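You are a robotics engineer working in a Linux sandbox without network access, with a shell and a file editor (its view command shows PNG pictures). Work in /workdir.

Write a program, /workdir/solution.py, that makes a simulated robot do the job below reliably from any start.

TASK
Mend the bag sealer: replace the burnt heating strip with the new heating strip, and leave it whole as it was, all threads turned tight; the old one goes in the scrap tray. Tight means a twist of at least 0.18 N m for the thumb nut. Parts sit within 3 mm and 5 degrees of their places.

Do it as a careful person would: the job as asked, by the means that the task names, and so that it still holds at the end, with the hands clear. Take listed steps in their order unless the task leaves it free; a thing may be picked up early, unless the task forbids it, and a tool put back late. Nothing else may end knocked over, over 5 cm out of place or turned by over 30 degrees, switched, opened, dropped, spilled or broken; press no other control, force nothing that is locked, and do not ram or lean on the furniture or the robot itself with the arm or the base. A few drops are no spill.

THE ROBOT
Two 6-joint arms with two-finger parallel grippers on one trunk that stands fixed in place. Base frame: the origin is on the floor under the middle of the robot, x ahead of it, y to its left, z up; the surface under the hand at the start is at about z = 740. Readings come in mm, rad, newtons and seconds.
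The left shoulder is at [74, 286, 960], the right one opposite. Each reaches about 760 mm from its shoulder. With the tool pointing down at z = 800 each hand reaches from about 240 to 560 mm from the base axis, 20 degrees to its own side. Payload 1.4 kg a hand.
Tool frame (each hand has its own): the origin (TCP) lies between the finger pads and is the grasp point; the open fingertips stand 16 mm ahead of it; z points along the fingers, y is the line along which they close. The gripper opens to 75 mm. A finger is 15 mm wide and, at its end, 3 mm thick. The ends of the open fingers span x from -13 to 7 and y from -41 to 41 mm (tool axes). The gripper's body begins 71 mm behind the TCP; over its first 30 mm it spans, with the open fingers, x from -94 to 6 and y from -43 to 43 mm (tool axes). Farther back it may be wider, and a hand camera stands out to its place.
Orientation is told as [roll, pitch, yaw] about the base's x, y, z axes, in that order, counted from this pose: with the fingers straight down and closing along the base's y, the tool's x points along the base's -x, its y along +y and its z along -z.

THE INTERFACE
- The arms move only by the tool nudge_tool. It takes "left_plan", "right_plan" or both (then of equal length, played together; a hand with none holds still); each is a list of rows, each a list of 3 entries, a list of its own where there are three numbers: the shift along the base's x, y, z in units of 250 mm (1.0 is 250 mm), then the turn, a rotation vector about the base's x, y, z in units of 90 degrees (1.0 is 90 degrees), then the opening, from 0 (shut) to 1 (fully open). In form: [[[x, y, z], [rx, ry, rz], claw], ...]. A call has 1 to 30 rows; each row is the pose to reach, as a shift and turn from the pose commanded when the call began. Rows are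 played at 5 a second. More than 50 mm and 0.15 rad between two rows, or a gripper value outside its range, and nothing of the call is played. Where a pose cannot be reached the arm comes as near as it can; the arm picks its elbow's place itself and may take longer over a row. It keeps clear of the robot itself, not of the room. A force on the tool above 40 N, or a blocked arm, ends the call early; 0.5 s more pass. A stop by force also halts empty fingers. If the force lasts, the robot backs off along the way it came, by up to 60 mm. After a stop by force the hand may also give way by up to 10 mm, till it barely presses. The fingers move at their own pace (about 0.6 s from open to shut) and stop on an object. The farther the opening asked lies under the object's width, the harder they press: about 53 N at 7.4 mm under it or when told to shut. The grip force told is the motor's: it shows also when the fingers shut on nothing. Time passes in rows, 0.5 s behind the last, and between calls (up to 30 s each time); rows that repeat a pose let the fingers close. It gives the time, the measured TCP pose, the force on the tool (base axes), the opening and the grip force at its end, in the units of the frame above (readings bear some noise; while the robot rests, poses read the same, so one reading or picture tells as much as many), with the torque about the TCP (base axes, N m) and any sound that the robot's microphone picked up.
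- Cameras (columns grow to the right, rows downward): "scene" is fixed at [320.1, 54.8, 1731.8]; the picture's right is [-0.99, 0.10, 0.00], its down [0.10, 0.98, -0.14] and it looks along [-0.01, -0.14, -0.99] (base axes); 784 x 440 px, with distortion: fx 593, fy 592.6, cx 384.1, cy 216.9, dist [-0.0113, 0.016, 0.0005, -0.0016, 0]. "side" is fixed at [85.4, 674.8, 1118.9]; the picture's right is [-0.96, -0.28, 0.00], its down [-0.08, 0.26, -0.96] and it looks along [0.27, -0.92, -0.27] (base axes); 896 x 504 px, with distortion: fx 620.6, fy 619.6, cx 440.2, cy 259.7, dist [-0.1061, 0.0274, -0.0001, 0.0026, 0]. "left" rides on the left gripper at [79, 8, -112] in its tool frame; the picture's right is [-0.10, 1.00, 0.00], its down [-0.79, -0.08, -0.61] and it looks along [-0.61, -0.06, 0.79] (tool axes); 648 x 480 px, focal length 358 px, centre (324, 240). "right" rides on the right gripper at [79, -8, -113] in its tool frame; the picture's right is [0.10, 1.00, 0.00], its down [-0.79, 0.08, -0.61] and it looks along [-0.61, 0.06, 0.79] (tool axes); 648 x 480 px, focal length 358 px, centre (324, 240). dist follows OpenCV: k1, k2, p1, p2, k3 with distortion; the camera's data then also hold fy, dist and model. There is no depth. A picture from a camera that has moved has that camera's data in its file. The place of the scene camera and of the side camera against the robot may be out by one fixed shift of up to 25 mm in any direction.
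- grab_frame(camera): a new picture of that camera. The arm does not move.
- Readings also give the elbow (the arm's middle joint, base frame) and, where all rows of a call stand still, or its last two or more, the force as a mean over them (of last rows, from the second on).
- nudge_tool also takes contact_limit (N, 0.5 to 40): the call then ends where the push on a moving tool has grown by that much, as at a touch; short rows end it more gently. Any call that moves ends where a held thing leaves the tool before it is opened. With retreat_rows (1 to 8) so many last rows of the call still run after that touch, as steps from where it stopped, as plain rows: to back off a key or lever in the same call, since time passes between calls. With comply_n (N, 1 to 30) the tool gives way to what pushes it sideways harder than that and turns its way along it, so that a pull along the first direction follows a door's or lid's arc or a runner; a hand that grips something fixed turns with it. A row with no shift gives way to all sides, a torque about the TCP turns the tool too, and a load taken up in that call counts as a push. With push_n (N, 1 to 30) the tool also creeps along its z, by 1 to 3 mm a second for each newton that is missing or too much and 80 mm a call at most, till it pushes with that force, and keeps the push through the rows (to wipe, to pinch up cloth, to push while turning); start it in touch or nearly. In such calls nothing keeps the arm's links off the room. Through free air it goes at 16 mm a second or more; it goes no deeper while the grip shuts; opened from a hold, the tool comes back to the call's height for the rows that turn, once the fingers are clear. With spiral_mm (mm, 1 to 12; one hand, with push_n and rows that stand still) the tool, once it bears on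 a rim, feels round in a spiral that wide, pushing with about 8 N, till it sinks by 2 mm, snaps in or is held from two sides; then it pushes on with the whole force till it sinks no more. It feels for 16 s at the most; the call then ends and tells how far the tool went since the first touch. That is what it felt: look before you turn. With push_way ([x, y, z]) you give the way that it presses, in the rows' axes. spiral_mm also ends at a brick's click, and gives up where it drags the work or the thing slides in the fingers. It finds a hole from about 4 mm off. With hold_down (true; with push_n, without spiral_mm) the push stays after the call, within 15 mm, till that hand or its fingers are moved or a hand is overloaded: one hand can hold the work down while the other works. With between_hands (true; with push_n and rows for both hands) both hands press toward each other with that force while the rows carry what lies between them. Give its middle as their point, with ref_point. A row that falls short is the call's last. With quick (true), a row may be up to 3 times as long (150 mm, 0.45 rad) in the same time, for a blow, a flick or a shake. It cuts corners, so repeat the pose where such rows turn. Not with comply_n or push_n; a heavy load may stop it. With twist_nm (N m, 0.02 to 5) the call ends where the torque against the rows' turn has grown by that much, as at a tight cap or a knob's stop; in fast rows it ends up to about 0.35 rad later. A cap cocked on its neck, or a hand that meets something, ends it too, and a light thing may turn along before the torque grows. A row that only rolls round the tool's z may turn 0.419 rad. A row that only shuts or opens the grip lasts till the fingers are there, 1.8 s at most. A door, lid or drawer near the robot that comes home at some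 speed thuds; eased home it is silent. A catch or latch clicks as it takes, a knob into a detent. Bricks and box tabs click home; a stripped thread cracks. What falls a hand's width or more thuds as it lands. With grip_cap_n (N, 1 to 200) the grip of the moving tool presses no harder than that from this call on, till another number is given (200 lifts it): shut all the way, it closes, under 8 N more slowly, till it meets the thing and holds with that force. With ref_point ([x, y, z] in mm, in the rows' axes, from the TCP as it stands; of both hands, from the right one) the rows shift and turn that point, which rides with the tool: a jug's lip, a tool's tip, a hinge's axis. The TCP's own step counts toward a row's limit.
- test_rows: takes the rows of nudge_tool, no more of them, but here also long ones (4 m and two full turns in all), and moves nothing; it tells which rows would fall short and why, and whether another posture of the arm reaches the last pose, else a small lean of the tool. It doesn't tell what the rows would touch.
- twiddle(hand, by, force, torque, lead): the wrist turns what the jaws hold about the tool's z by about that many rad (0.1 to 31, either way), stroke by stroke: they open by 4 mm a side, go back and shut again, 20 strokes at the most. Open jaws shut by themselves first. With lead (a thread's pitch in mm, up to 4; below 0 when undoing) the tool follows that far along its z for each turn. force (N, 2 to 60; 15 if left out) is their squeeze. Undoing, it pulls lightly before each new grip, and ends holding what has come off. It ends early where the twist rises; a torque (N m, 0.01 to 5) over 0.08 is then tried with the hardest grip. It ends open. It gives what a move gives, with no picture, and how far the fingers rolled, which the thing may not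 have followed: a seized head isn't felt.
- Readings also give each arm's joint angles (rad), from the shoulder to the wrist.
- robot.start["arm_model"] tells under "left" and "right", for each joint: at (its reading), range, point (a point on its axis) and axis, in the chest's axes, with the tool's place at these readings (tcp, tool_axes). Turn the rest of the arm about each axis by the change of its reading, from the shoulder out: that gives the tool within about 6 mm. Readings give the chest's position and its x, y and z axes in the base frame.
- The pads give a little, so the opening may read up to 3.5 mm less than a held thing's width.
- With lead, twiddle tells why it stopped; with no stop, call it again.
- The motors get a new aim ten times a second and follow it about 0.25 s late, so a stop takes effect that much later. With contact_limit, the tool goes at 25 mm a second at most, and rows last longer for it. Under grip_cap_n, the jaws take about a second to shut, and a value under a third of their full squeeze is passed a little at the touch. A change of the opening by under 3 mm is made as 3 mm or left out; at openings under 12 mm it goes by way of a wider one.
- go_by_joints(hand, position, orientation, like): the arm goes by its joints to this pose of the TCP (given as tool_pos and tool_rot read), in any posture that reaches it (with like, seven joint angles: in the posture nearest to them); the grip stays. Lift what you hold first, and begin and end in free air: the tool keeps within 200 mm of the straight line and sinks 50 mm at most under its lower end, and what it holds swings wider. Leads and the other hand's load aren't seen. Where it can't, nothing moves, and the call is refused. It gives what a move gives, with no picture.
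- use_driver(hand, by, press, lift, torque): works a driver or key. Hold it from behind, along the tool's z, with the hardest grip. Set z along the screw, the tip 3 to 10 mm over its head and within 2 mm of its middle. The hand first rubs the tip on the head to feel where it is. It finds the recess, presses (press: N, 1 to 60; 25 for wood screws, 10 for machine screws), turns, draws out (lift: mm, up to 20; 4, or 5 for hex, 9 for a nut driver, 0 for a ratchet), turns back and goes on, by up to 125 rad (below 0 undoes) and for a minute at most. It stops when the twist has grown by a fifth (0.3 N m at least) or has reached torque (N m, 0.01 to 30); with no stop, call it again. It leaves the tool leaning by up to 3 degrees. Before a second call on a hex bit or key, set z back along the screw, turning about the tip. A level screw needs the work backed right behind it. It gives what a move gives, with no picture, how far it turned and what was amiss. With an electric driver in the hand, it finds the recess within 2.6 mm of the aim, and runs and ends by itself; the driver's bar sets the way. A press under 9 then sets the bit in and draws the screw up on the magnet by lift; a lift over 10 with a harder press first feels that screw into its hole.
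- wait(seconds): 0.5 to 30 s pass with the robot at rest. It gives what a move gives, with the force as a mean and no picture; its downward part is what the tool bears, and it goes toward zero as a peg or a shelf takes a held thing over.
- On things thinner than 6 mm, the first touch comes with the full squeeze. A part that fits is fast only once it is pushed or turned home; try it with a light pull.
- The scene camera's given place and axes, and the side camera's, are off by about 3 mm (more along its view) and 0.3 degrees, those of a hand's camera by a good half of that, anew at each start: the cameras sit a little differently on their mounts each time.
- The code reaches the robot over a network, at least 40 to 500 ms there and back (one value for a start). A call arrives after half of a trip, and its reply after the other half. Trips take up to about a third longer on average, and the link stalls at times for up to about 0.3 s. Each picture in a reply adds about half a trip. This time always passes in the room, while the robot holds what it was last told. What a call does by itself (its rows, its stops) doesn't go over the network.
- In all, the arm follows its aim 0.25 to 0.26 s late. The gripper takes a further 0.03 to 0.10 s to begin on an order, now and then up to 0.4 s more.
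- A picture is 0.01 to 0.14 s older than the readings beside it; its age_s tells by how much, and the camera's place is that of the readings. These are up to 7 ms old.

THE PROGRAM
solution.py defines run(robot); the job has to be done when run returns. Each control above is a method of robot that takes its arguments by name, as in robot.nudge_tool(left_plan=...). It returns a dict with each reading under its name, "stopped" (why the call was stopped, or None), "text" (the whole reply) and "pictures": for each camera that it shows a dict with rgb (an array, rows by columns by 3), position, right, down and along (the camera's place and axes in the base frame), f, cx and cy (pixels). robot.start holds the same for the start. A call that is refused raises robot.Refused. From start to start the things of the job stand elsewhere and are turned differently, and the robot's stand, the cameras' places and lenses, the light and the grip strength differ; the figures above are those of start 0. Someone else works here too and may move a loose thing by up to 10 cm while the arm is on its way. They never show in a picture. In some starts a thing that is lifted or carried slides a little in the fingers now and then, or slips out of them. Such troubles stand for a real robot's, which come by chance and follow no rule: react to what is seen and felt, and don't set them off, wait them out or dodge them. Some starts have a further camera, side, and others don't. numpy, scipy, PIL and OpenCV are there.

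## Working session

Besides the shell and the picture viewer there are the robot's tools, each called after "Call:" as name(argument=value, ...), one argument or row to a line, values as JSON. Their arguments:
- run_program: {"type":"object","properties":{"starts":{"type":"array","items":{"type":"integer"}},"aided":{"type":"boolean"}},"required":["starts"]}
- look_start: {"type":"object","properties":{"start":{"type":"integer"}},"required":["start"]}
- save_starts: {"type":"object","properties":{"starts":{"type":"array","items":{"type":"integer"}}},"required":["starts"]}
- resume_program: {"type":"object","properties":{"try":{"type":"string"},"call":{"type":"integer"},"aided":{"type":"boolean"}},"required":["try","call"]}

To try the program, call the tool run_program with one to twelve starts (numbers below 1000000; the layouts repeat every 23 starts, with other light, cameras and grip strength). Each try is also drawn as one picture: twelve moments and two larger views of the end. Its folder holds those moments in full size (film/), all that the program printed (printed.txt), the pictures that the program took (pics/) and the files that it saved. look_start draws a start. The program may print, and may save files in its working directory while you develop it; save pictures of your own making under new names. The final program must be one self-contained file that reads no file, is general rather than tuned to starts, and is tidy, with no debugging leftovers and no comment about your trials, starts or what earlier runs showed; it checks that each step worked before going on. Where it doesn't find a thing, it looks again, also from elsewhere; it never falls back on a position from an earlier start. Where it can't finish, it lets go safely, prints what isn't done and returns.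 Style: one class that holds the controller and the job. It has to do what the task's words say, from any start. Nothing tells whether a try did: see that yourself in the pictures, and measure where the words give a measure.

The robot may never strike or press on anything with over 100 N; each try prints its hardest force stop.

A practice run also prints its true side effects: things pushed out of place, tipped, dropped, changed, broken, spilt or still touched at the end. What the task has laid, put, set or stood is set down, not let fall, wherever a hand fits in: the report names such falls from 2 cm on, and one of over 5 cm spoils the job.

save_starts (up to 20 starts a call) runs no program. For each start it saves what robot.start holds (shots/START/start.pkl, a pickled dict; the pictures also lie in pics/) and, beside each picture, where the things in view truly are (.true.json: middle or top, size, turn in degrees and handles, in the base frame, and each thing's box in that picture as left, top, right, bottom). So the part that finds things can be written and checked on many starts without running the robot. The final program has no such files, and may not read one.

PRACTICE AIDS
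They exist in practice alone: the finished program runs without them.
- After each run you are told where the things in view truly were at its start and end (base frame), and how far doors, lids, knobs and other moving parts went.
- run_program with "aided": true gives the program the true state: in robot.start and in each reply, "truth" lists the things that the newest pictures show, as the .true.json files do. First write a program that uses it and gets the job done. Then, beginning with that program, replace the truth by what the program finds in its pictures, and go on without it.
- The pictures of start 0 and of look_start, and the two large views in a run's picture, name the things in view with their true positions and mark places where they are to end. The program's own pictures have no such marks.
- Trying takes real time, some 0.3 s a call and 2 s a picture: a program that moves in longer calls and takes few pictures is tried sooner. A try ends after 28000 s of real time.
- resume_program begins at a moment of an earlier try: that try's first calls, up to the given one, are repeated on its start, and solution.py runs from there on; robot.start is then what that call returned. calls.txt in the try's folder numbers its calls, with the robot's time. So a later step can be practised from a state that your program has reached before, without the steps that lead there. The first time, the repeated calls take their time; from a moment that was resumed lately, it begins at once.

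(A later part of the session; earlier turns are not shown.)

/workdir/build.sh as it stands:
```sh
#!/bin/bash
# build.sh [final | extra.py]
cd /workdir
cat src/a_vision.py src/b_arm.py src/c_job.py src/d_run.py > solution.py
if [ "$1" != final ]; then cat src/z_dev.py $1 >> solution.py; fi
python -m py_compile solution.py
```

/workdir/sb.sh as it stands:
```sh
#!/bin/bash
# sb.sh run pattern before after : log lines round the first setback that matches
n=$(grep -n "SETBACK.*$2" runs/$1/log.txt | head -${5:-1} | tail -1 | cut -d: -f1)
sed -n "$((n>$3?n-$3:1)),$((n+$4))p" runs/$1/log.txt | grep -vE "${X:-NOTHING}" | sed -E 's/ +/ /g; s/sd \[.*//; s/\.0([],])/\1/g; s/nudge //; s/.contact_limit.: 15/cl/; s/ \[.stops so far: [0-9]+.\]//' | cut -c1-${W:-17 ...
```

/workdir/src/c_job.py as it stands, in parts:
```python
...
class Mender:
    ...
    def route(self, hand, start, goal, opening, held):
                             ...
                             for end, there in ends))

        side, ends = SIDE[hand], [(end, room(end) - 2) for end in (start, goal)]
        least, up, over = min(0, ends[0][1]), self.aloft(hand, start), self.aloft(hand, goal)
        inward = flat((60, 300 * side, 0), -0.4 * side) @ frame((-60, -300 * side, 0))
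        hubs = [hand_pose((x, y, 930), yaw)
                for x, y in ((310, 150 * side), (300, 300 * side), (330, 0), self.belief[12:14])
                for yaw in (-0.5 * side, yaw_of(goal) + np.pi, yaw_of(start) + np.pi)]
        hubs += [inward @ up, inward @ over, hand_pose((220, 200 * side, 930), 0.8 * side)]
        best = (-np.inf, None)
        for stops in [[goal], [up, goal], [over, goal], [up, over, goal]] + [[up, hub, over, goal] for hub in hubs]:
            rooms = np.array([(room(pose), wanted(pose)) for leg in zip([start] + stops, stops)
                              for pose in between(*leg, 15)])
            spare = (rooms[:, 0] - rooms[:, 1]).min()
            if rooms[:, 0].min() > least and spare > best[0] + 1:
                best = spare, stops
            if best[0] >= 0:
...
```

```bash
cd /workdir; sed -i 's/, hand_pose((220, 200 \* side, 930), 0.8 \* side)\]/]/' src/c_job.py; sed -n 245,300p src/c_job.py; ./build.sh; awk 'length>120' src/[a-d]*.py
```

```text
    def aloft(self, hand, pose):
        """The pose lifted over the sealer, and drawn in as far as the arm needs for that."""
        pose = raised(pose, max(0, TABLE + RAIL + 70 - at(pose, TIP)[2]))
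        inward = np.array([60, 300 * SIDE[hand], pose[2, 3]]) - pose[:3, 3]
        ways = [frame(inward * k / np.linalg.norm(inward)) @ pose for k in range(0, 120, 10)]
        return next((way for way in ways if linkage(hand, self.as_read(hand, way))[2] > 0), pose)

    def route(self, hand, start, goal, opening, held):
        """The shortest way through free air that has room, else the roomiest one, as poses; or None."""
        blocks = self.blocks([held.name] if held else [], True)
        room = partial(self.room, hand, opening=opening, blocks=blocks, held=held)

        def wanted(pose):
            """The hand strays by a centimetre on its way, but hardly when it goes straight up or down."""
            return min(22, *(there + 0.6 * np.linalg.norm(step_to(end, pose) * (1, 1, 0, 60, 60, 60))
                             for end, there in ends))

        side, ends = SIDE[hand], [(end, room(end) - 2) for end in (start, goal)]
        least, up, over = min(0, ends[0][1]), self.aloft(hand, start), self.aloft(hand, goal)
        inward = flat((60, 300 * side, 0), -0.4 * side) @ frame((-60, -300 * side, 0))
        hubs = [hand_pose((x, y, 930), yaw)
                for x, y in ((310, 150 * side), (300, 300 * side), (330, 0), self.belief[12:14])
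                for yaw in (-0.5 * side, yaw_of(goal) + np.pi, yaw_of(start) + np.pi)]
        hubs += [inward @ up, inward @ over]
        best = (-np.inf, None)
        for stops in [[goal], [up, goal], [over, goal], [up, over, goal]] + [[up, hub, over, goal] for hub in hubs]:
            rooms = np.array([(room(pose), wanted(pose)) for leg in zip([start] + stops, stops)
                              for pose in between(*leg, 15)])
            spare = (rooms[:, 0] - rooms[:, 1]).min()
            if rooms[:, 0].min() > least and spare > best[0] + 1:
                best = spare, stops
            if best[0] >= 0:
                break
        stops = best[1]
        if best[0] < -8 and ends[1][1] > least - 2:
            targets = random_poses(hand, 200, self.tries)
            stops = detour(start, goal, lambda pose: room(pose) > max(least, wanted(pose) - 8), targets) or stops
        return stops and [pose for leg in zip([start] + stops, stops) for pose in between(*leg) + [leg[1]]]

    def travel(self, hand, goal, opening=None, alone=True):
        """Take a hand to a pose through free air; alone, once the other one is out of the way."""
        other = OTHER[hand]
        if alone and np.linalg.norm(self.off(other, HOME[other])) > 30:
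            self.travel(other, HOME[other], alone=False)
        if opening and opening < self.opening[hand] - 10:
            self.set_fingers(hand, opening)
        held = self.held_by(hand)
        width = 2 * self.parts[held.name].half[1] if held else opening or self.opening[hand]
        poses = self.route(hand, self.aim(hand), goal, width, held)
        if not poses:
            raise Setback(f"no free way for the {hand} hand")
        if self.play(hand, poses, opening) or np.linalg.norm(self.off(hand, goal)) > 20:
            raise Setback(f"the {hand} arm was stopped on its way")

    def lower(self, hand, pose):
```

Call:
run_program(
  starts=[148,149,150,151,152,153,154,155,156,157,158,159],
)

```text
start 148: the program ran to its end; ended at 914 s after 412 calls; force stops 0; side effects: none; picture: runs/064_start148/film.png
truly, at the start (base frame, mm): bag sealer middle [485.0, -179.0, 803.0], turned -87.0 degrees; new heating strip middle [308.0, -178.0, 748.0], turned 107.0 degrees; strip cover middle [488.0, -151.0, 823.0], turned -87.0 degrees; thumb nut middle [482.0, -43.0, 836.0], turned -87.0 degrees; thumb nut middle [493.0, -259.0, 836.0], turned -87.0 degrees; scrap tray top [379.0, 182.0, 744.0], turned 171.0 degrees; spares tray middle [306.0, -146.0, 748.0], turned -93.0 degrees; sealer arm middle [502.0, -453.0, 958.0], turned to 140.0 degrees (shut 0.0, open 140.0); scrap tray middle [379.0, 182.0, 748.0], turned 171.0 degrees
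truly, at the end (base frame, mm): bag sealer middle [485.0, -179.0, 803.0], turned -87.0 degrees; new heating strip middle [488.0, -150.0, 821.0], turned -87.0 degrees; strip cover middle [488.0, -150.0, 823.0], turned -87.0 degrees; thumb nut middle [482.0, -43.0, 836.0], turned -149.0 degrees; thumb nut middle [493.0, -259.0, 836.0], turned -111.0 degrees; burnt heating strip middle [386.0, 180.0, 748.0], turned 170.0 degrees; scrap tray top [379.0, 182.0, 744.0], turned 171.0 degrees; sealer arm middle [502.0, -453.0, 958.0], turned to 140.0 degrees (shut 0.0, open 140.0); spares tray middle [308.0, -145.0, 748.0], turned -93.0 degrees; scrap tray middle [379.0, 182.0, 748.0], turned 171.0 degrees
truly, parts that move: sealer arm turns from 0 (shut) to 140 (open) degrees: 140 at the start, 140 to 140 on the way, 140 at the end
Setback: the rear nut slipped out of the fingers.
The sealer is mended.
cpu 50

start 149: the program ran to its end; ended at 806 s after 351 calls; force stops 0; side effects: none; picture: runs/064_start149/film.png
truly, at the start (base frame, mm): bag sealer middle [445.0, -112.0, 803.0], turned -69.0 degrees; new heating strip middle [243.0, -209.0, 748.0], turned -86.0 degrees; strip cover middle [438.0, -85.0, 823.0], turned -69.0 degrees; thumb nut middle [399.0, 16.0, 836.0], turned -69.0 degrees; thumb nut middle [478.0, -185.0, 836.0], turned -69.0 degrees; scrap tray top [337.0, 185.0, 744.0], turned 168.0 degrees; spares tray middle [238.0, -210.0, 748.0], turned -86.0 degrees; scrap tray middle [337.0, 185.0, 748.0], turned 168.0 degrees; sealer arm middle [549.0, -366.0, 958.0], turned to 140.0 degrees (shut 0.0, open 140.0); bag sealer leaflet middle [674.0, -106.0, 873.0], turned -87.0 degrees
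truly, at the end (base frame, mm): bag sealer middle [445.0, -112.0, 803.0], turned -69.0 degrees; new heating strip middle [439.0, -84.0, 821.0], turned -69.0 degrees; strip cover middle [438.0, -84.0, 823.0], turned 111.0 degrees; thumb nut middle [399.0, 16.0, 836.0], turned -131.0 degrees; thumb nut middle [478.0, -185.0, 836.0], turned -130.0 degrees; burnt heating strip middle [351.0, 162.0, 748.0], turned -11.0 degrees; scrap tray top [337.0, 185.0, 744.0], turned 168.0 degrees; spares tray middle [238.0, -210.0, 748.0], turned -86.0 degrees; sealer arm middle [548.0, -366.0, 958.0], turned to 140.0 degrees (shut 0.0, open 140.0); scrap tray middle [337.0, 185.0, 748.0], turned 168.0 degrees
truly, parts that move: sealer arm turns from 0 (shut) to 140 (open) degrees: 140 at the start, 140 to 140 on the way, 140 at the end
The sealer is mended.
cpu 36

start 150: the program ran to its end; ended at 559 s after 222 calls; force stops 1, the hardest at 50 N; side effects: scrap tray was pushed out of place; sealer arm is still touched; picture: runs/064_start150/film.png
truly, at the start (base frame, mm): bag sealer middle [423.0, -94.0, 803.0], turned -104.0 degrees; new heating strip middle [257.0, -114.0, 748.0], turned -92.0 degrees; strip cover middle [434.0, -68.0, 823.0], turned -104.0 degrees; thumb nut middle [460.0, 37.0, 836.0], turned -104.0 degrees; thumb nut middle [408.0, -173.0, 836.0], turned -104.0 degrees; scrap tray top [339.0, 177.0, 744.0], turned 179.0 degrees; sealer arm middle [362.0, -362.0, 958.0], turned to 140.0 degrees (shut 0.0, open 140.0); spares tray middle [246.0, -123.0, 748.0], turned -83.0 degrees; scrap tray middle [339.0, 177.0, 748.0], turned 179.0 degrees; bag sealer leaflet middle [678.0, -103.0, 873.0], turned -77.0 degrees
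truly, at the end (base frame, mm): bag sealer middle [363.0, 131.0, 803.0], turned -89.0 degrees; new heating strip middle [366.0, 159.0, 821.0], turned -89.0 degrees; strip cover middle [308.0, -599.0, 745.0], turned -178.0 degrees; thumb nut middle [412.0, 415.0, 747.0], turned -111.0 degrees; thumb nut middle [292.0, -11.0, 747.0], turned 28.0 degrees; burnt heating strip middle [318.0, 317.0, 748.0], turned -179.0 degrees; scrap tray top [336.0, 346.0, 744.0], turned -179.0 degrees; sealer arm middle [370.0, -30.0, 1019.0], turned to 94.8 degrees (shut 0.0, open 140.0); scrap tray middle [336.0, 346.0, 748.0], turned -179.0 degrees; spares tray middle [208.0, -112.0, 748.0], turned -95.0 degrees; bag sealer leaflet middle [678.0, -103.0, 873.0], turned -77.0 degrees
truly, parts that move: sealer arm turns from 0 (shut) to 140 (open) degrees: 140 at the start, 94.8 to 140 on the way, 94.8 at the end
Setback: the strip cover sits askew in the fingers.
Setback: the right arm was stopped on its way.
Setback: the right arm refused a move: row 1 steps farther than a row can; nothing moved.
Setback: no place to put the strip cover down.
Setback: no free way for the right hand.
Setback: the right arm was stopped on its way.
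Setback: the right arm was stopped on its way.
Setback: the right arm was stopped on its way.
Not done: fit the strip cover; screw the front nut on; screw the rear nut on.
cpu 69

start 151: the program ran to its end; ended at 951 s after 408 calls; force stops 0; side effects: none; picture: runs/064_start151/film.png
truly, at the start (base frame, mm): bag sealer middle [473.0, -109.0, 803.0], turned -80.0 degrees; new heating strip middle [254.0, -210.0, 748.0], turned -85.0 degrees; strip cover middle [472.0, -81.0, 823.0], turned -80.0 degrees; thumb nut middle [454.0, 26.0, 836.0], turned -80.0 degrees; thumb nut middle [490.0, -187.0, 836.0], turned -80.0 degrees; scrap tray top [385.0, 193.0, 744.0], turned -175.0 degrees; spares tray middle [249.0, -211.0, 748.0], turned -85.0 degrees; scrap tray middle [385.0, 193.0, 748.0], turned -175.0 degrees; sealer arm middle [523.0, -379.0, 958.0], turned to 140.0 degrees (shut 0.0, open 140.0); bag sealer leaflet middle [676.0, -152.0, 873.0], turned -87.0 degrees
truly, at the end (base frame, mm): bag sealer middle [473.0, -109.0, 803.0], turned -80.0 degrees; new heating strip middle [472.0, -80.0, 821.0], turned -80.0 degrees; strip cover middle [473.0, -80.0, 823.0], turned -80.0 degrees; thumb nut middle [454.0, 26.0, 836.0], turned -143.0 degrees; thumb nut middle [490.0, -187.0, 836.0], turned -117.0 degrees; burnt heating strip middle [389.0, 188.0, 748.0], turned 4.0 degrees; scrap tray top [385.0, 193.0, 744.0], turned -175.0 degrees; spares tray middle [249.0, -211.0, 748.0], turned -85.0 degrees; sealer arm middle [522.0, -378.0, 958.0], turned to 140.0 degrees (shut 0.0, open 140.0); scrap tray middle [385.0, 193.0, 748.0], turned -175.0 degrees
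truly, parts that move: sealer arm turns from 0 (shut) to 140 (open) degrees: 140 at the start, 140 to 140 on the way, 140 at the end
Setback: the strip cover slipped out of the fingers.
The sealer is mended.
cpu 52

start 152: the program ran to its end; ended at 904 s after 425 calls; force stops 0; side effects: none; picture: runs/064_start152/film.png
truly, at the start (base frame, mm): bag sealer middle [502.0, -123.0, 803.0], turned -110.0 degrees; new heating strip middle [325.0, -65.0, 748.0], turned -87.0 degrees; strip cover middle [516.0, -98.0, 823.0], turned -110.0 degrees; thumb nut middle [553.0, 3.0, 836.0], turned -110.0 degrees; thumb nut middle [478.0, -199.0, 836.0], turned -110.0 degrees; scrap tray top [406.0, 271.0, 744.0], turned 169.0 degrees; sealer arm middle [411.0, -382.0, 958.0], turned to 140.0 degrees (shut 0.0, open 140.0); spares tray middle [320.0, -65.0, 748.0], turned -87.0 degrees; scrap tray middle [406.0, 271.0, 748.0], turned 169.0 degrees
truly, at the end (base frame, mm): bag sealer middle [501.0, -123.0, 803.0], turned -110.0 degrees; new heating strip middle [515.0, -97.0, 821.0], turned -110.0 degrees; strip cover middle [516.0, -98.0, 823.0], turned -110.0 degrees; thumb nut middle [552.0, 4.0, 836.0], turned -142.0 degrees; thumb nut middle [478.0, -199.0, 836.0], turned -96.0 degrees; burnt heating strip middle [418.0, 267.0, 748.0], turned 168.0 degrees; scrap tray top [406.0, 271.0, 744.0], turned 169.0 degrees; sealer arm middle [412.0, -382.0, 958.0], turned to 140.0 degrees (shut 0.0, open 140.0); scrap tray middle [406.0, 271.0, 748.0], turned 169.0 degrees; spares tray middle [320.0, -65.0, 748.0], turned -87.0 degrees
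truly, parts that move: sealer arm turns from 0 (shut) to 140 (open) degrees: 140 at the start, 140 to 140 on the way, 140 at the end
The sealer is mended.
cpu 41

start 153: the program ran to its end; ended at 1000 s after 368 calls; force stops 0; side effects: none; picture: runs/064_start153/film.png
truly, at the start (base frame, mm): bag sealer middle [415.0, -167.0, 803.0], turned -99.0 degrees; new heating strip middle [257.0, -173.0, 748.0], turned -89.0 degrees; strip cover middle [423.0, -140.0, 823.0], turned -99.0 degrees; thumb nut middle [440.0, -33.0, 836.0], turned -99.0 degrees; thumb nut middle [406.0, -246.0, 836.0], turned -99.0 degrees; burnt heating strip middle [423.0, -140.0, 821.0], turned -99.0 degrees; scrap tray top [341.0, 165.0, 744.0], turned -161.0 degrees; sealer arm middle [376.0, -438.0, 958.0], turned to 140.0 degrees (shut 0.0, open 140.0); spares tray middle [252.0, -173.0, 748.0], turned -89.0 degrees; scrap tray middle [341.0, 165.0, 748.0], turned -161.0 degrees; bag sealer leaflet middle [676.0, -120.0, 873.0], turned -87.0 degrees
truly, at the end (base frame, mm): bag sealer middle [414.0, -167.0, 803.0], turned -99.0 degrees; new heating strip middle [424.0, -139.0, 821.0], turned -99.0 degrees; strip cover middle [424.0, -139.0, 823.0], turned -99.0 degrees; thumb nut middle [439.0, -33.0, 836.0], turned -157.0 degrees; thumb nut middle [406.0, -247.0, 836.0], turned -144.0 degrees; burnt heating strip middle [357.0, 151.0, 748.0], turned -160.0 degrees; scrap tray top [341.0, 165.0, 744.0], turned -161.0 degrees; sealer arm middle [376.0, -438.0, 958.0], turned to 140.0 degrees (shut 0.0, open 140.0); spares tray middle [252.0, -173.0, 748.0], turned -89.0 degrees; scrap tray middle [341.0, 165.0, 748.0], turned -161.0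 degrees
truly, parts that move: sealer arm turns from 0 (shut) to 140 (open) degrees: 140 at the start, 140 to 140 on the way, 140 at the end
The sealer is mended.
cpu 36

start 154: the program ran to its end; ended at 799 s after 343 calls; force stops 0; side effects: none; picture: runs/064_start154/film.png
truly, at the start (base frame, mm): bag sealer middle [443.0, -125.0, 803.0], turned -69.0 degrees; new heating strip middle [261.0, -131.0, 748.0], turned -85.0 degrees; strip cover middle [437.0, -98.0, 823.0], turned -69.0 degrees; thumb nut middle [399.0, 3.0, 836.0], turned -69.0 degrees; thumb nut middle [475.0, -199.0, 836.0], turned -69.0 degrees; burnt heating strip middle [437.0, -98.0, 821.0], turned -69.0 degrees; scrap tray top [338.0, 145.0, 744.0], turned -172.0 degrees; spares tray middle [256.0, -131.0, 748.0], turned -85.0 degrees; scrap tray middle [338.0, 145.0, 748.0], turned -172.0 degrees; sealer arm middle [545.0, -380.0, 958.0], turned to 140.0 degrees (shut 0.0, open 140.0); bag sealer leaflet middle [679.0, -92.0, 873.0], turned -95.0 degrees
truly, at the end (base frame, mm): bag sealer middle [443.0, -125.0, 803.0], turned -69.0 degrees; new heating strip middle [437.0, -97.0, 821.0], turned -69.0 degrees; strip cover middle [437.0, -97.0, 823.0], turned -69.0 degrees; thumb nut middle [398.0, 3.0, 836.0], turned -132.0 degrees; thumb nut middle [475.0, -198.0, 836.0], turned -122.0 degrees; burnt heating strip middle [335.0, 139.0, 748.0], turned -171.0 degrees; scrap tray top [338.0, 145.0, 744.0], turned -172.0 degrees; sealer arm middle [545.0, -380.0, 958.0], turned to 140.0 degrees (shut 0.0, open 140.0); spares tray middle [256.0, -131.0, 748.0], turned -85.0 degrees; scrap tray middle [338.0, 145.0, 748.0], turned -172.0 degrees
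truly, parts that move: sealer arm turns from 0 (shut) to 140 (open) degrees: 140 at the start, 140 to 140 on the way, 140 at the end
The sealer is mended.
cpu 35

start 155: the program ran to its end; ended at 941 s after 463 calls; force stops 0; side effects: none; picture: runs/064_start155/film.png
truly, at the start (base frame, mm): bag sealer middle [445.0, -23.0, 803.0], turned -84.0 degrees; new heating strip middle [267.0, -30.0, 748.0], turned 94.0 degrees; strip cover middle [445.0, 6.0, 823.0], turned -84.0 degrees; thumb nut middle [433.0, 113.0, 836.0], turned -84.0 degrees; thumb nut middle [457.0, -102.0, 836.0], turned -84.0 degrees; burnt heating strip middle [445.0, 6.0, 821.0], turned -84.0 degrees; scrap tray top [460.0, 255.0, 744.0], turned 172.0 degrees; sealer arm middle [479.0, -295.0, 958.0], turned to 140.0 degrees (shut 0.0, open 140.0); spares tray middle [298.0, 2.0, 748.0], turned -90.0 degrees; scrap tray middle [460.0, 255.0, 748.0], turned 172.0 degrees
truly, at the end (base frame, mm): bag sealer middle [444.0, -23.0, 803.0], turned -84.0 degrees; new heating strip middle [446.0, 6.0, 821.0], turned 96.0 degrees; strip cover middle [445.0, 6.0, 823.0], turned -83.0 degrees; thumb nut middle [433.0, 113.0, 836.0], turned -146.0 degrees; thumb nut middle [457.0, -102.0, 836.0], turned -128.0 degrees; burnt heating strip middle [465.0, 251.0, 748.0], turned -9.0 degrees; scrap tray top [460.0, 255.0, 744.0], turned 172.0 degrees; sealer arm middle [479.0, -295.0, 958.0], turned to 140.0 degrees (shut 0.0, open 140.0); scrap tray middle [460.0, 255.0, 748.0], turned 172.0 degrees; spares tray middle [298.0, 2.0, 748.0], turned -90.0 degrees
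truly, parts that move: sealer arm turns from 0 (shut) to 140 (open) degrees: 140 at the start, 140 to 140 on the way, 140 at the end
The sealer is mended.
cpu 42

start 156: the program ran to its end; ended at 889 s after 432 calls; force stops 0; side effects: none; picture: runs/064_start156/film.png
truly, at the start (base frame, mm): bag sealer middle [451.0, -224.0, 803.0], turned -82.0 degrees; new heating strip middle [240.0, -113.0, 748.0], turned -82.0 degrees; strip cover middle [451.0, -196.0, 823.0], turned -82.0 degrees; thumb nut middle [436.0, -89.0, 836.0], turned -82.0 degrees; thumb nut middle [467.0, -303.0, 836.0], turned -82.0 degrees; burnt heating strip middle [451.0, -196.0, 821.0], turned -82.0 degrees; scrap tray top [336.0, 150.0, 744.0], turned -177.0 degrees; scrap tray middle [336.0, 150.0, 748.0], turned -177.0 degrees; spares tray middle [235.0, -114.0, 748.0], turned -82.0 degrees; sealer arm middle [494.0, -495.0, 958.0], turned to 140.0 degrees (shut 0.0, open 140.0); bag sealer leaflet middle [677.0, -110.0, 873.0], turned -96.0 degrees
truly, at the end (base frame, mm): bag sealer middle [452.0, -224.0, 803.0], turned -82.0 degrees; new heating strip middle [452.0, -194.0, 821.0], turned -82.0 degrees; strip cover middle [452.0, -194.0, 823.0], turned -82.0 degrees; thumb nut middle [436.0, -88.0, 836.0], turned -156.0 degrees; thumb nut middle [467.0, -302.0, 836.0], turned -136.0 degrees; burnt heating strip middle [338.0, 153.0, 748.0], turned -176.0 degrees; scrap tray top [336.0, 150.0, 744.0], turned -177.0 degrees; sealer arm middle [494.0, -495.0, 958.0], turned to 140.0 degrees (shut 0.0, open 140.0); spares tray middle [235.0, -114.0, 748.0], turned -82.0 degrees; scrap tray middle [336.0, 150.0, 748.0], turned -177.0 degrees
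truly, parts that move: sealer arm turns from 0 (shut) to 140 (open) degrees: 140 at the start, 140 to 140 on the way, 140 at the end
Setback: the front nut isn't where it was.
The sealer is mended.
cpu 46

start 157: the program ran to its end; ended at 830 s after 359 calls; force stops 0; side effects: none; picture: runs/064_start157/film.png
truly, at the start (base frame, mm): bag sealer middle [460.0, -228.0, 803.0], turned -100.0 degrees; new heating strip middle [221.0, -241.0, 748.0], turned -91.0 degrees; strip cover middle [469.0, -201.0, 823.0], turned -100.0 degrees; thumb nut middle [487.0, -95.0, 836.0], turned -100.0 degrees; thumb nut middle [451.0, -308.0, 836.0], turned -100.0 degrees; scrap tray top [361.0, 126.0, 744.0], turned -174.0 degrees; sealer arm middle [418.0, -499.0, 958.0], turned to 140.0 degrees (shut 0.0, open 140.0); scrap tray middle [361.0, 126.0, 748.0], turned -174.0 degrees; spares tray middle [246.0, -206.0, 748.0], turned -101.0 degrees; bag sealer leaflet middle [677.0, -177.0, 873.0], turned -92.0 degrees
truly, at the end (base frame, mm): bag sealer middle [460.0, -228.0, 803.0], turned -100.0 degrees; new heating strip middle [469.0, -200.0, 821.0], turned -99.0 degrees; strip cover middle [470.0, -201.0, 823.0], turned -100.0 degrees; thumb nut middle [487.0, -95.0, 836.0], turned -169.0 degrees; thumb nut middle [451.0, -308.0, 836.0], turned -153.0 degrees; burnt heating strip middle [370.0, 134.0, 748.0], turned -173.0 degrees; scrap tray top [361.0, 126.0, 744.0], turned -174.0 degrees; sealer arm middle [418.0, -499.0, 958.0], turned to 140.0 degrees (shut 0.0, open 140.0); spares tray middle [246.0, -206.0, 748.0], turned -101.0 degrees; scrap tray middle [361.0, 126.0, 748.0], turned -174.0 degrees
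truly, parts that move: sealer arm turns from 0 (shut) to 140 (open) degrees: 140 at the start, 140 to 140 on the way, 140 at the end
The sealer is mended.
cpu 32

start 158: the program ran to its end; ended at 972 s after 421 calls; force stops 0; side effects: none; picture: runs/064_start158/film.png
truly, at the start (base frame, mm): bag sealer middle [531.0, -188.0, 803.0], turned -92.0 degrees; new heating strip middle [346.0, -244.0, 748.0], turned 82.0 degrees; strip cover middle [536.0, -160.0, 823.0], turned -92.0 degrees; thumb nut middle [540.0, -52.0, 836.0], turned -92.0 degrees; thumb nut middle [532.0, -268.0, 836.0], turned -92.0 degrees; burnt heating strip middle [536.0, -160.0, 821.0], turned -92.0 degrees; scrap tray top [433.0, 180.0, 744.0], turned 162.0 degrees; spares tray middle [350.0, -227.0, 748.0], turned -102.0 degrees; scrap tray middle [433.0, 180.0, 748.0], turned 162.0 degrees; sealer arm middle [525.0, -462.0, 958.0], turned to 140.0 degrees (shut 0.0, open 140.0)
truly, at the end (base frame, mm): bag sealer middle [531.0, -188.0, 803.0], turned -92.0 degrees; new heating strip middle [535.0, -159.0, 821.0], turned 88.0 degrees; strip cover middle [536.0, -161.0, 823.0], turned -92.0 degrees; thumb nut middle [539.0, -52.0, 836.0], turned -82.0 degrees; thumb nut middle [532.0, -268.0, 836.0], turned -124.0 degrees; burnt heating strip middle [436.0, 186.0, 748.0], turned 162.0 degrees; scrap tray top [433.0, 180.0, 744.0], turned 162.0 degrees; spares tray middle [350.0, -227.0, 748.0], turned -102.0 degrees; sealer arm middle [526.0, -462.0, 958.0], turned to 140.0 degrees (shut 0.0, open 140.0); scrap tray middle [433.0, 180.0, 748.0], turned 162.0 degrees
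truly, parts that move: sealer arm turns from 0 (shut) to 140 (open) degrees: 140 at the start, 140 to 140 on the way, 140 at the end
The sealer is mended.
cpu 40

start 159: the program ran to its end; ended at 917 s after 441 calls; force stops 0; side effects: none; picture: runs/064_start159/film.png
truly, at the start (base frame, mm): bag sealer middle [487.0, -99.0, 803.0], turned -82.0 degrees; new heating strip middle [270.0, -209.0, 748.0], turned -94.0 degrees; strip cover middle [487.0, -71.0, 823.0], turned -82.0 degrees; thumb nut middle [472.0, 36.0, 836.0], turned -82.0 degrees; thumb nut middle [502.0, -177.0, 836.0], turned -82.0 degrees; scrap tray top [347.0, 146.0, 744.0], turned 180.0 degrees; spares tray middle [249.0, -181.0, 748.0], turned -80.0 degrees; scrap tray middle [347.0, 146.0, 748.0], turned 180.0 degrees; sealer arm middle [529.0, -370.0, 958.0], turned to 140.0 degrees (shut 0.0, open 140.0); bag sealer leaflet middle [672.0, -124.0, 873.0], turned -89.0 degrees
truly, at the end (base frame, mm): bag sealer middle [487.0, -99.0, 803.0], turned -82.0 degrees; new heating strip middle [487.0, -70.0, 821.0], turned -82.0 degrees; strip cover middle [487.0, -69.0, 823.0], turned -82.0 degrees; thumb nut middle [471.0, 36.0, 836.0], turned -134.0 degrees; thumb nut middle [502.0, -177.0, 836.0], turned -144.0 degrees; burnt heating strip middle [357.0, 146.0, 748.0], turned -178.0 degrees; scrap tray top [347.0, 146.0, 744.0], turned 180.0 degrees; sealer arm middle [530.0, -370.0, 958.0], turned to 140.0 degrees (shut 0.0, open 140.0); spares tray middle [249.0, -181.0, 748.0], turned -80.0 degrees; scrap tray middle [347.0, 146.0, 748.0], turned 180.0 degrees
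truly, parts that move: sealer arm turns from 0 (shut) to 140 (open) degrees: 140 at the start, 140 to 140 on the way, 140 at the end
Setback: the new strip isn't where it was.
The sealer is mended.
cpu 49
```

View /workdir/runs/064_start150/film.png

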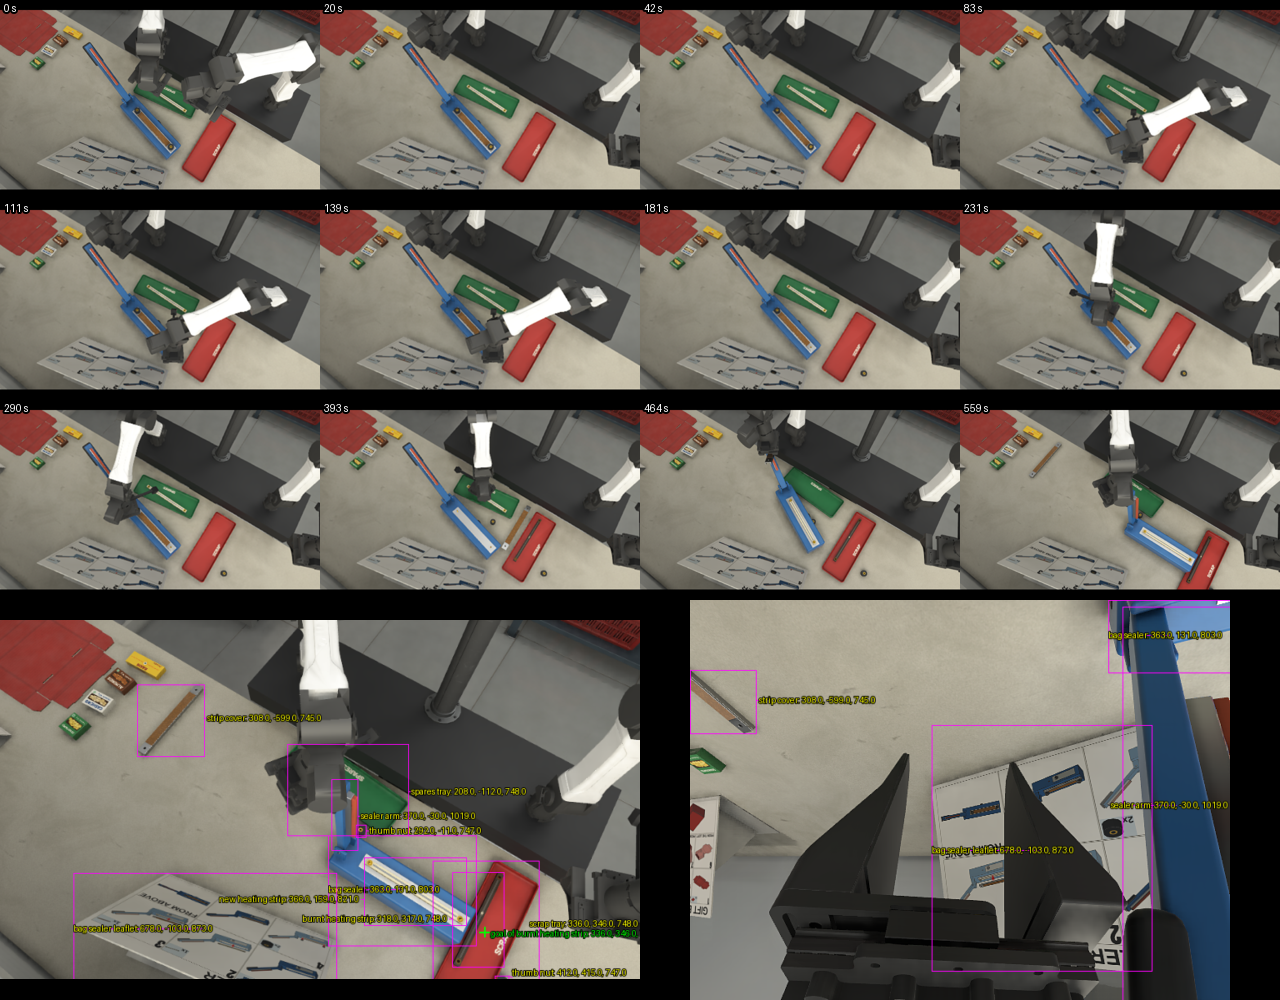

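```bash
cd /workdir; grep -n "spot \|SETBACK" runs/064_start150/log.txt | cut -c1-150; W=200 ./sb.sh 064_start150 "askew" 42 40 1 2>&1
```

```text
28:  34.1 #20    spot right [300.  85. 751.] [0.  0.  2.1] cpu 0.72
30:  34.1 #20    spot left [420. 295. 754.] [ 0.   0.  -0.8] cpu 0.12
88: 176.2 #67    spot right [300.  85. 751.] [0. 0. 2.] cpu 0.79
90: 176.2 #67    spot right [345. -20. 754.] [  0.    0.  124.5] cpu 0.25
149: 326.5 #117    spot right [300.  85. 751.] [0.  0.  2.1] cpu 0.85
274: 456.9 #190 !! SETBACK install the strip cover sits askew in the fingers
279: 464.3 #192 !! SETBACK regroup the right arm was stopped on its way
285: 464.3 #195    spot right [ 375. -590.  751.] [0.  0.  2.5] cpu 4.7
288: 477.9 #197 !! SETBACK put the right arm refused a move: row 1 steps farther than a row can; nothing moved
296: 488.3 #202 !! SETBACK way_to_park no place to put the strip cover down
302: 488.3 #205    spot right [ 375. -590.  751.] [0.  0.  2.5] cpu 4.61
317: 534.4 #214 !! SETBACK find_things no free way for the right hand
324: 546.1 #217 !! SETBACK find_things the right arm was stopped on its way
331: 551.8 #220 !! SETBACK find_things the right arm was stopped on its way
336: 554.6 #221 !! SETBACK find_things the right arm was stopped on its way
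 415.6 #167 r n22 d[-0.1 1.6 -3.5] r[-6.4 1.6 1.4] -> [413.4, -145.8, 842.7] F[-1.5, -0.2, 0.9] M[-0.03, 0.05, -0.03] w13.0 59N 
 416.8 #168 r n3 d[ 0.6 -0. -0.1] r[-0.3 0.1 -0.9] -> [413.6, -145.6, 841.4] F[-0.2, 0.2, -0.5] M[-0.01, 0, 0.02] w13.0 60N 
 418.5 #169 r n5 d[ -0.2 -0.2 -11.1] r[ 1.5 -0.4 -0.1] -> [413.3, -145.6, 833.6] F[-0.1, 1.4, 1.7] M[-0.11, 0.03, -0.02] w13.0 60N 
 418.5 #170 locate 34 new_strip_model span 6 share 0.9 vis 0.39 chg [ 1.05 0.09 0.38 -0.16 0.36 -0.08] 
 418.5 #170 locate 35 new_strip_model span 30 share 0.91 vis 0.41 chg [ 0.47 0.1 -0.17 -0.28 2.45 0.02] 
 418.5 #170 held [-71.6 -0. 9.2] [-179.9 -0.4 -179.9]
 418.5 #170 locate 36 sealer_model span 8 share 0.93 vis 0.24 chg [-0.32 -0.29 0.43 0.23 0.09 0. ] 
 418.5 #170 seated [ 1.16 -0.2 0.27] [ 1.16 0.69 -0.68]
 420.4 #171 r n2 d[0.7 0.3 3.3] r[ 0. -0.3 0.2] -> [413.4, -145.7, 833.8] F[1.1, 0.8, 1.5] M[-0.02, 0.04, -0.01] w13.0 60N 
 421.9 #172 r n3 d[-0. -0.1 -0.1] r[-0. 0. 0.] -> [413.2, -145.4, 834.2] F[-0.8, 0, 0.8] M[0.03, -0.01, -0.04] w25.0 0N 
 423.4 #173 r n4 d[ 0.1 0.4 28.6] r[-0. -0.1 -0. ] -> [412.4, -144.8, 859.1] F[0.1, -0.9, -0.2] M[0.01, -0.03, -0.04] w25.0 0N 
 423.4 #173 > check_seat new
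 427.2 #174 r n15 d[-188.9 -188.2 130.6] r[ -2.3 1.8 -77.9] -> [225.9, -333, 994.8] F[0.5, 0.2, -0.2] M[0.01, -0.02, -0.02] w25.0 0N 
 430.7 #175 l n14 d[ 226.2 -348.6 -86.4] r[ -1. -14.9 -55.6] -> [452.1, 40.9, 907.3] F[-2.3, 2.7, 0.3] M[0.03, 0.03, 0] w74.9 0N 
 430.7 #176 locate 37 sealer_model span 8 share 0.83 vis 0.91 chg [-0.55 0.74 0.25 -0.03 -0.02 0.08] 
 430.7 #176 locate 38 new_strip_model span 2 share 0.92 vis 1.0 chg [ 0.36 -0.14 -0.36 -0.01 0.35 -0.01] 
 430.7 #176 locate 39 new_strip_model span 2 share 0.69 vis 1.0 chg [-1.87 -0.81 -1.42 0.52 3.21 1.58] 
 430.7 #176 seated [ 0.39 -0.14 -0.36] [ 0.38 -0.16 -1.68]
 430.7 #176 CHECKPOINT install 176
 430.7 #176 > install cover
 430.7 #176 > fetch cover
 430.7 #176 > approach cover
 435.1 #177 l n14 d[-222.9 350. 84.1] r[ 1.2 15.6 54.9] -> [232.9, 389.3, 986.7] F[0.8, 0.4, -0.5] M[0.02, -0.05, 0.02] w74.9 0N 
 438.8 #178 r n15 d[ 1.5 403.5 -208.1] r[-4.1 1.3 2.2] -> [228.5, 71.9, 784.7] F[-0.7, -0.5, -0.2] M[0.03, 0.01, -0.01] w43.9 0N 
 438.8 #179 locate 40 cover_model span 8 share 0.87 vis 0.65 chg [6.43 6.46 0.63 0.09 0.03 0.17] 
 440.7 #180 r n3 d[ 0. -0.1 -0.1] r[-0. 0. 0.] -> [228.6, 71.8, 784.8] F[0.5, -0.2, 0.5] M[0, 0.01, 0] w31.9 0N 
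 441.8 #181 r n2 d[5.2 5.4 2.6] r[-0.2 0.1 0.2] -> [232.4, 77.1, 788.7] F[0, 0, 0.8] M[0, -0.03, 0.04] w31.9 0N 
 441.8 #182 locate 41 cover_model span 8 share 0.48 vis 0.68 chg [ 4.07 -0.28 -0.17 -0. -0. -0.12] 
 441.8 #182 locate 42 cover_model span 30 share 0.9 vis 0.74 chg [-11.73 -0.21 -0.01 0.11 0.03 -0.15] 
 443.9 #183 r n2 d[-10.9 -0.7 -0.7] r[-0.3 -0.1 0.2] -> [220.8, 74.8, 784.8] F[1.3, 1.9, -0.5] M[0.04, 0.01, 0.02] w31.9 0N 
 443.9 #184 locate 43 cover_model span 8 share 0.37 vis 0.65 chg [ 2.59 0.37 0.19 0. -0.06 0.11] 
 443.9 #184 locate 44 cover_model span 30 share 0.87 vis 0.52 chg [32.69 0.44 0.23 0.16 -0.07 0.1 ] 
 446.3 #185 r n4 d[ 32.9 2.4 -10.5] r[ 0.9 -0.3 -0.3] -> [253, 78.8, 777.3] F[0.5, 1.9, -0.3] M[-0.02, 0.02, 0.03] w31.9 0N 
 448.2 #186 r n6 d[ 0.9 -0.6 -17.2] r[-0.4 0.2 -0.1] {cl} -> [252.8, 77.9, 761.2] F[0, -0.7, 0.5] M[0.02, 0.05, 0.02] w31.9 0N 
 449.7 #187 r n3 d[ 0. -0.1 -0.1] r[-0. 0. 0.] -> [254, 77.8, 760.9] F[-0.2, -0.1, 0.9] M[0.01, 0.03, 0.04] w23.4 60N 
 449.7 #187 > lift
 452.2 #188 r n9 d[-0.3 -0.1 29.2] r[-0. -0. 0.] -> [254, 75.2, 783.6] F[1.1, 2.2, -0.7] M[-0.01, 0.05, -0.03] w23.4 60N 
 452.2 #188 CHECKPOINT lift 188
 456.9 #189 r n19 d[ 159.1 -222.2 92.2] r[ 7.2 0.9 75.2] -> [412.3, -144.4, 881.5] F[-0.1, 0.5, 0.7] M[-0.08, 0.01, -0.02] w23.3 60N 
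 456.9 #190 locate 45 cover_model span 6 share 0.05 vis 0.22 chg [ 0. 0.23 -0.08 -0.28 -0.01 -0.02] 
 456.9 #190 locate 46 cover_model span 30 share 0.1 vis 0.22 chg [ 3.23 0.07 -3.08 -0.2 -5.53 -0.02] 
 456.9 #190 held [-71.3 -0. 8.3] [-180. -0. -180.]
 456.9 #190 !! SETBACK install the strip cover sits askew in the fingers
 456.9 #190 > regroup
 456.9 #190 > regroup
 459.6 #191 r n8 d[ 0.3 0. 27.9] r[-0. 0. 0.] -> [412.1, -144.3, 902.4] F[-1.2, -0.6, -1.5] M[0, 0.05, -0.02] w23.3 60N 
 464.3 #192 r n19 d[-191. -190.7 84.7] r[ -1.3 -0.6 -43. ] -> [216.6, -315.5, 995.9] F[-2, 6.4, 2.7] M[0.04, -0.13, 0.08] w23.3 60N 
 464.3 #192 !! SETBACK regroup the right arm was stopped on its way
 464.3 #192 > regroup
 464.3 #192 > regroup
 464.3 #195 locate 47 sealer_model span 10 share 0.63 vis 0.88 chg [ 2.64 -0.93 -0.05 -0.09 -0.01 -0.85] 
 464.3 #195 > set_aside
 464.3 #195 > way_to_park cover
 464.3 #195 spot right [ 375. -590. 751.] [0. 0. 2.5] cpu 4.7
 464.3 #195 > put
 477.9 #196 r n22 d[-29.1 -46.4 -17.8] r[ -11. 6.9 -140. ] -> [194.1, -375.8, 979.7] F[-0.3, 1.8, 0.1] M[-0.01, -0.07, -0.02] w23.4 60N 
 477.9 #197 !! SETBACK put the right arm refused a move: row 1 steps farther than a row can; nothing moved
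 477.9 #197 > regroup
 477.9 #197 > regroup
 485.0 #198 r n22 d[107. 219.2 -66.9] r[ 2.5 -9. 146. ] -> [299.3, -163.7, 908.4] F[-0.3, -0.4, -1.2] M[-0.05, -0.02, 0.03] w23.4 60N 
 488.3 #199 r n13 d[ -78. -171.3 81.2] r[ 1.1 7.3 -5.2] -> [221.8, -333.7, 988.5] F[-0.8, -0.3, -0.3] M[0.01, 0, 0.01] w23.4 60N 
 488.3 #202 locate 48 sealer_model span 10 share 0.6 vis 0.83 chg [-0.48 -0.74 0.99 -0.11 -0.01 1.19] 
 488.3 #202 > set_aside
 488.3 #202 > way_to_park cover
 488.3 #202 !! SETBACK way_to_park no place to put the strip cover down
 488.3 #202 > regroup
 488.3 #202 > regroup
 488.3 #205 locate 49 sealer_model span 10 share 0.6 vis 0.83 chg [-0.46 -0.79 1.27 -0.1 -0.01 1.19] 
 488.3 #205 > set_aside
 488.3 #205 > way_to_park cover
 488.3 #205 spot right [ 375. -590. 751.] [0. 0. 2.5] cpu 4.61
 488.3 #205 > put
 520.7 #206 r n22 d[-39.8 92.4 -39.3] r[ -7.2 -13.9 -83.1] -> [198, -240.4, 953.4] F[1.3, 0.4, 0.5] M[0.01, -0.13, -0.09] w23.4 60N 
 525.8 #207 r n22 d[ 79.4 -320. -146.2] r[10.2 13.3 38.5] -> [251.1, -549.1, 812] F[0.5, 2.1, 4.4] M[0.26, 0.34, -0.14] w23.5 60N 
 527.1 #208 r n3 d[ 38.1 -32.8 -26. ] r[ 0.2 -6.2 13.6] -> [281.1, -584.1, 785.9] F[-0.5, 1, 3.5] M[0.07, 0.47, -0.08] w23.4 60N 
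 527.1 #209 locate 50 cover_model span 6 share 0.17 vis 0.26 chg [-0.31 0.61 1.72 -0.56 -1.1 0.49] 
 527.1 #209 locate 51 cover_model span 30 share 0.41 vis 0.19 chg [ 1.54 0.2 -0.81 -0.48 -10.03 0.17] 
 527.1 #209 held [-71.3 -0. 8.3] [-180. -0. -180.]
 528.8 #210 r n3 d[ 7. 2. -13.8] r[ 0.5 -1.7 0.1] -> [292, -588, 770.9] F[-0.6, -0.1, 2.8] M[0.03, 0.36, -0.07] w23.4 60N 
 530.5 #211 r n5 d[ -1.6 3.3 -14.3] r[ 1.3 0.8 -0.4] {cl} -> [293.9, -587.4, 758.5] F[-1.4, 0.4, 4.3] M[-0.01, 0.21, -0.02] w23.4 60N 
 531.6 #212 r n2 d[ 4.7 -5.7 1.2] r[-0.5 -1. 0.6] -> [297.7, -591.6, 758.7] F[-1.7, 1.2, 2.6] M[-0.01, 0.28, -0.04] w23.4 60N 
 532.9 #213 r n3 d[-0.1 -0. -0.1] r[0. 0. 0.] -> [300.3, -592.2, 757.4] F[-1.4, 2, 2.5] M[-0.05, 0.07, -0.06] w32.3 0N 
 534.4 #214 r n4 d[ 6.6 -4.9 26.8] r[-0.1 -1.2 0.2] -> [315.2, -599.1, 774.4] F[-0.2, 1.1, -0.2] M[-0.01, -0.01, 0.02] w32.4 0N 
```

```bash
cd /workdir; cat mont.py; ls runs/064_start150/pics | tail -30 | tr '\n' ' '; python - <<'EOF'
import cv2,numpy as np
ims=[cv2.imread('/workdir/runs/064_start150/fit%03d.jpg'%k) for k in (40,42,44,45,46,47)]
ims=[cv2.resize(i,(648,480)) for i in ims]
cv2.imwrite('/workdir/v/m.png',np.vstack([np.hstack(ims[:3]),np.hstack(ims[3:])]))
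EOF
```

```text
import sys,cv2,numpy as np
def mont(files,cols,out,scale=1.0):
    ims=[cv2.imread(f) if isinstance(f,str) else f for f in files]
    h=max(i.shape[0] for i in ims); w=max(i.shape[1] for i in ims)
    rows=(len(ims)+cols-1)//cols
    M=np.zeros((rows*h,cols*w,3),np.uint8)
    for k,i in enumerate(ims):
        M[k//cols*h:k//cols*h+i.shape[0],k%cols*w:k%cols*w+i.shape[1]]=i
    if scale!=1: M=cv2.resize(M,None,fx=scale,fy=scale,interpolation=cv2.INTER_AREA if scale<1 else cv2.INTER_CUBIC)
    cv2.imwrite(out,M)
if __name__=='__main__':
    mont(sys.argv[4:],int(sys.argv[2]),sys.argv[1],float(sys.argv[3]))
214_left.json 214_left.png 218_right.json 218_right.png 221_right.json 221_right.png 223_right.json 223_right.png 229_right.json 229_right.png 233_scene.json 233_scene.png 234_left.json 234_left.png 235_right.json 235_right.png 240_scene.json 240_scene.png 241_left.json 241_left.png 242_right.json 242_right.png 243_scene.json 243_scene.png 244_left.json 244_left.png 245_right.json 245_right.png 249_right.json 249_right.png 
```

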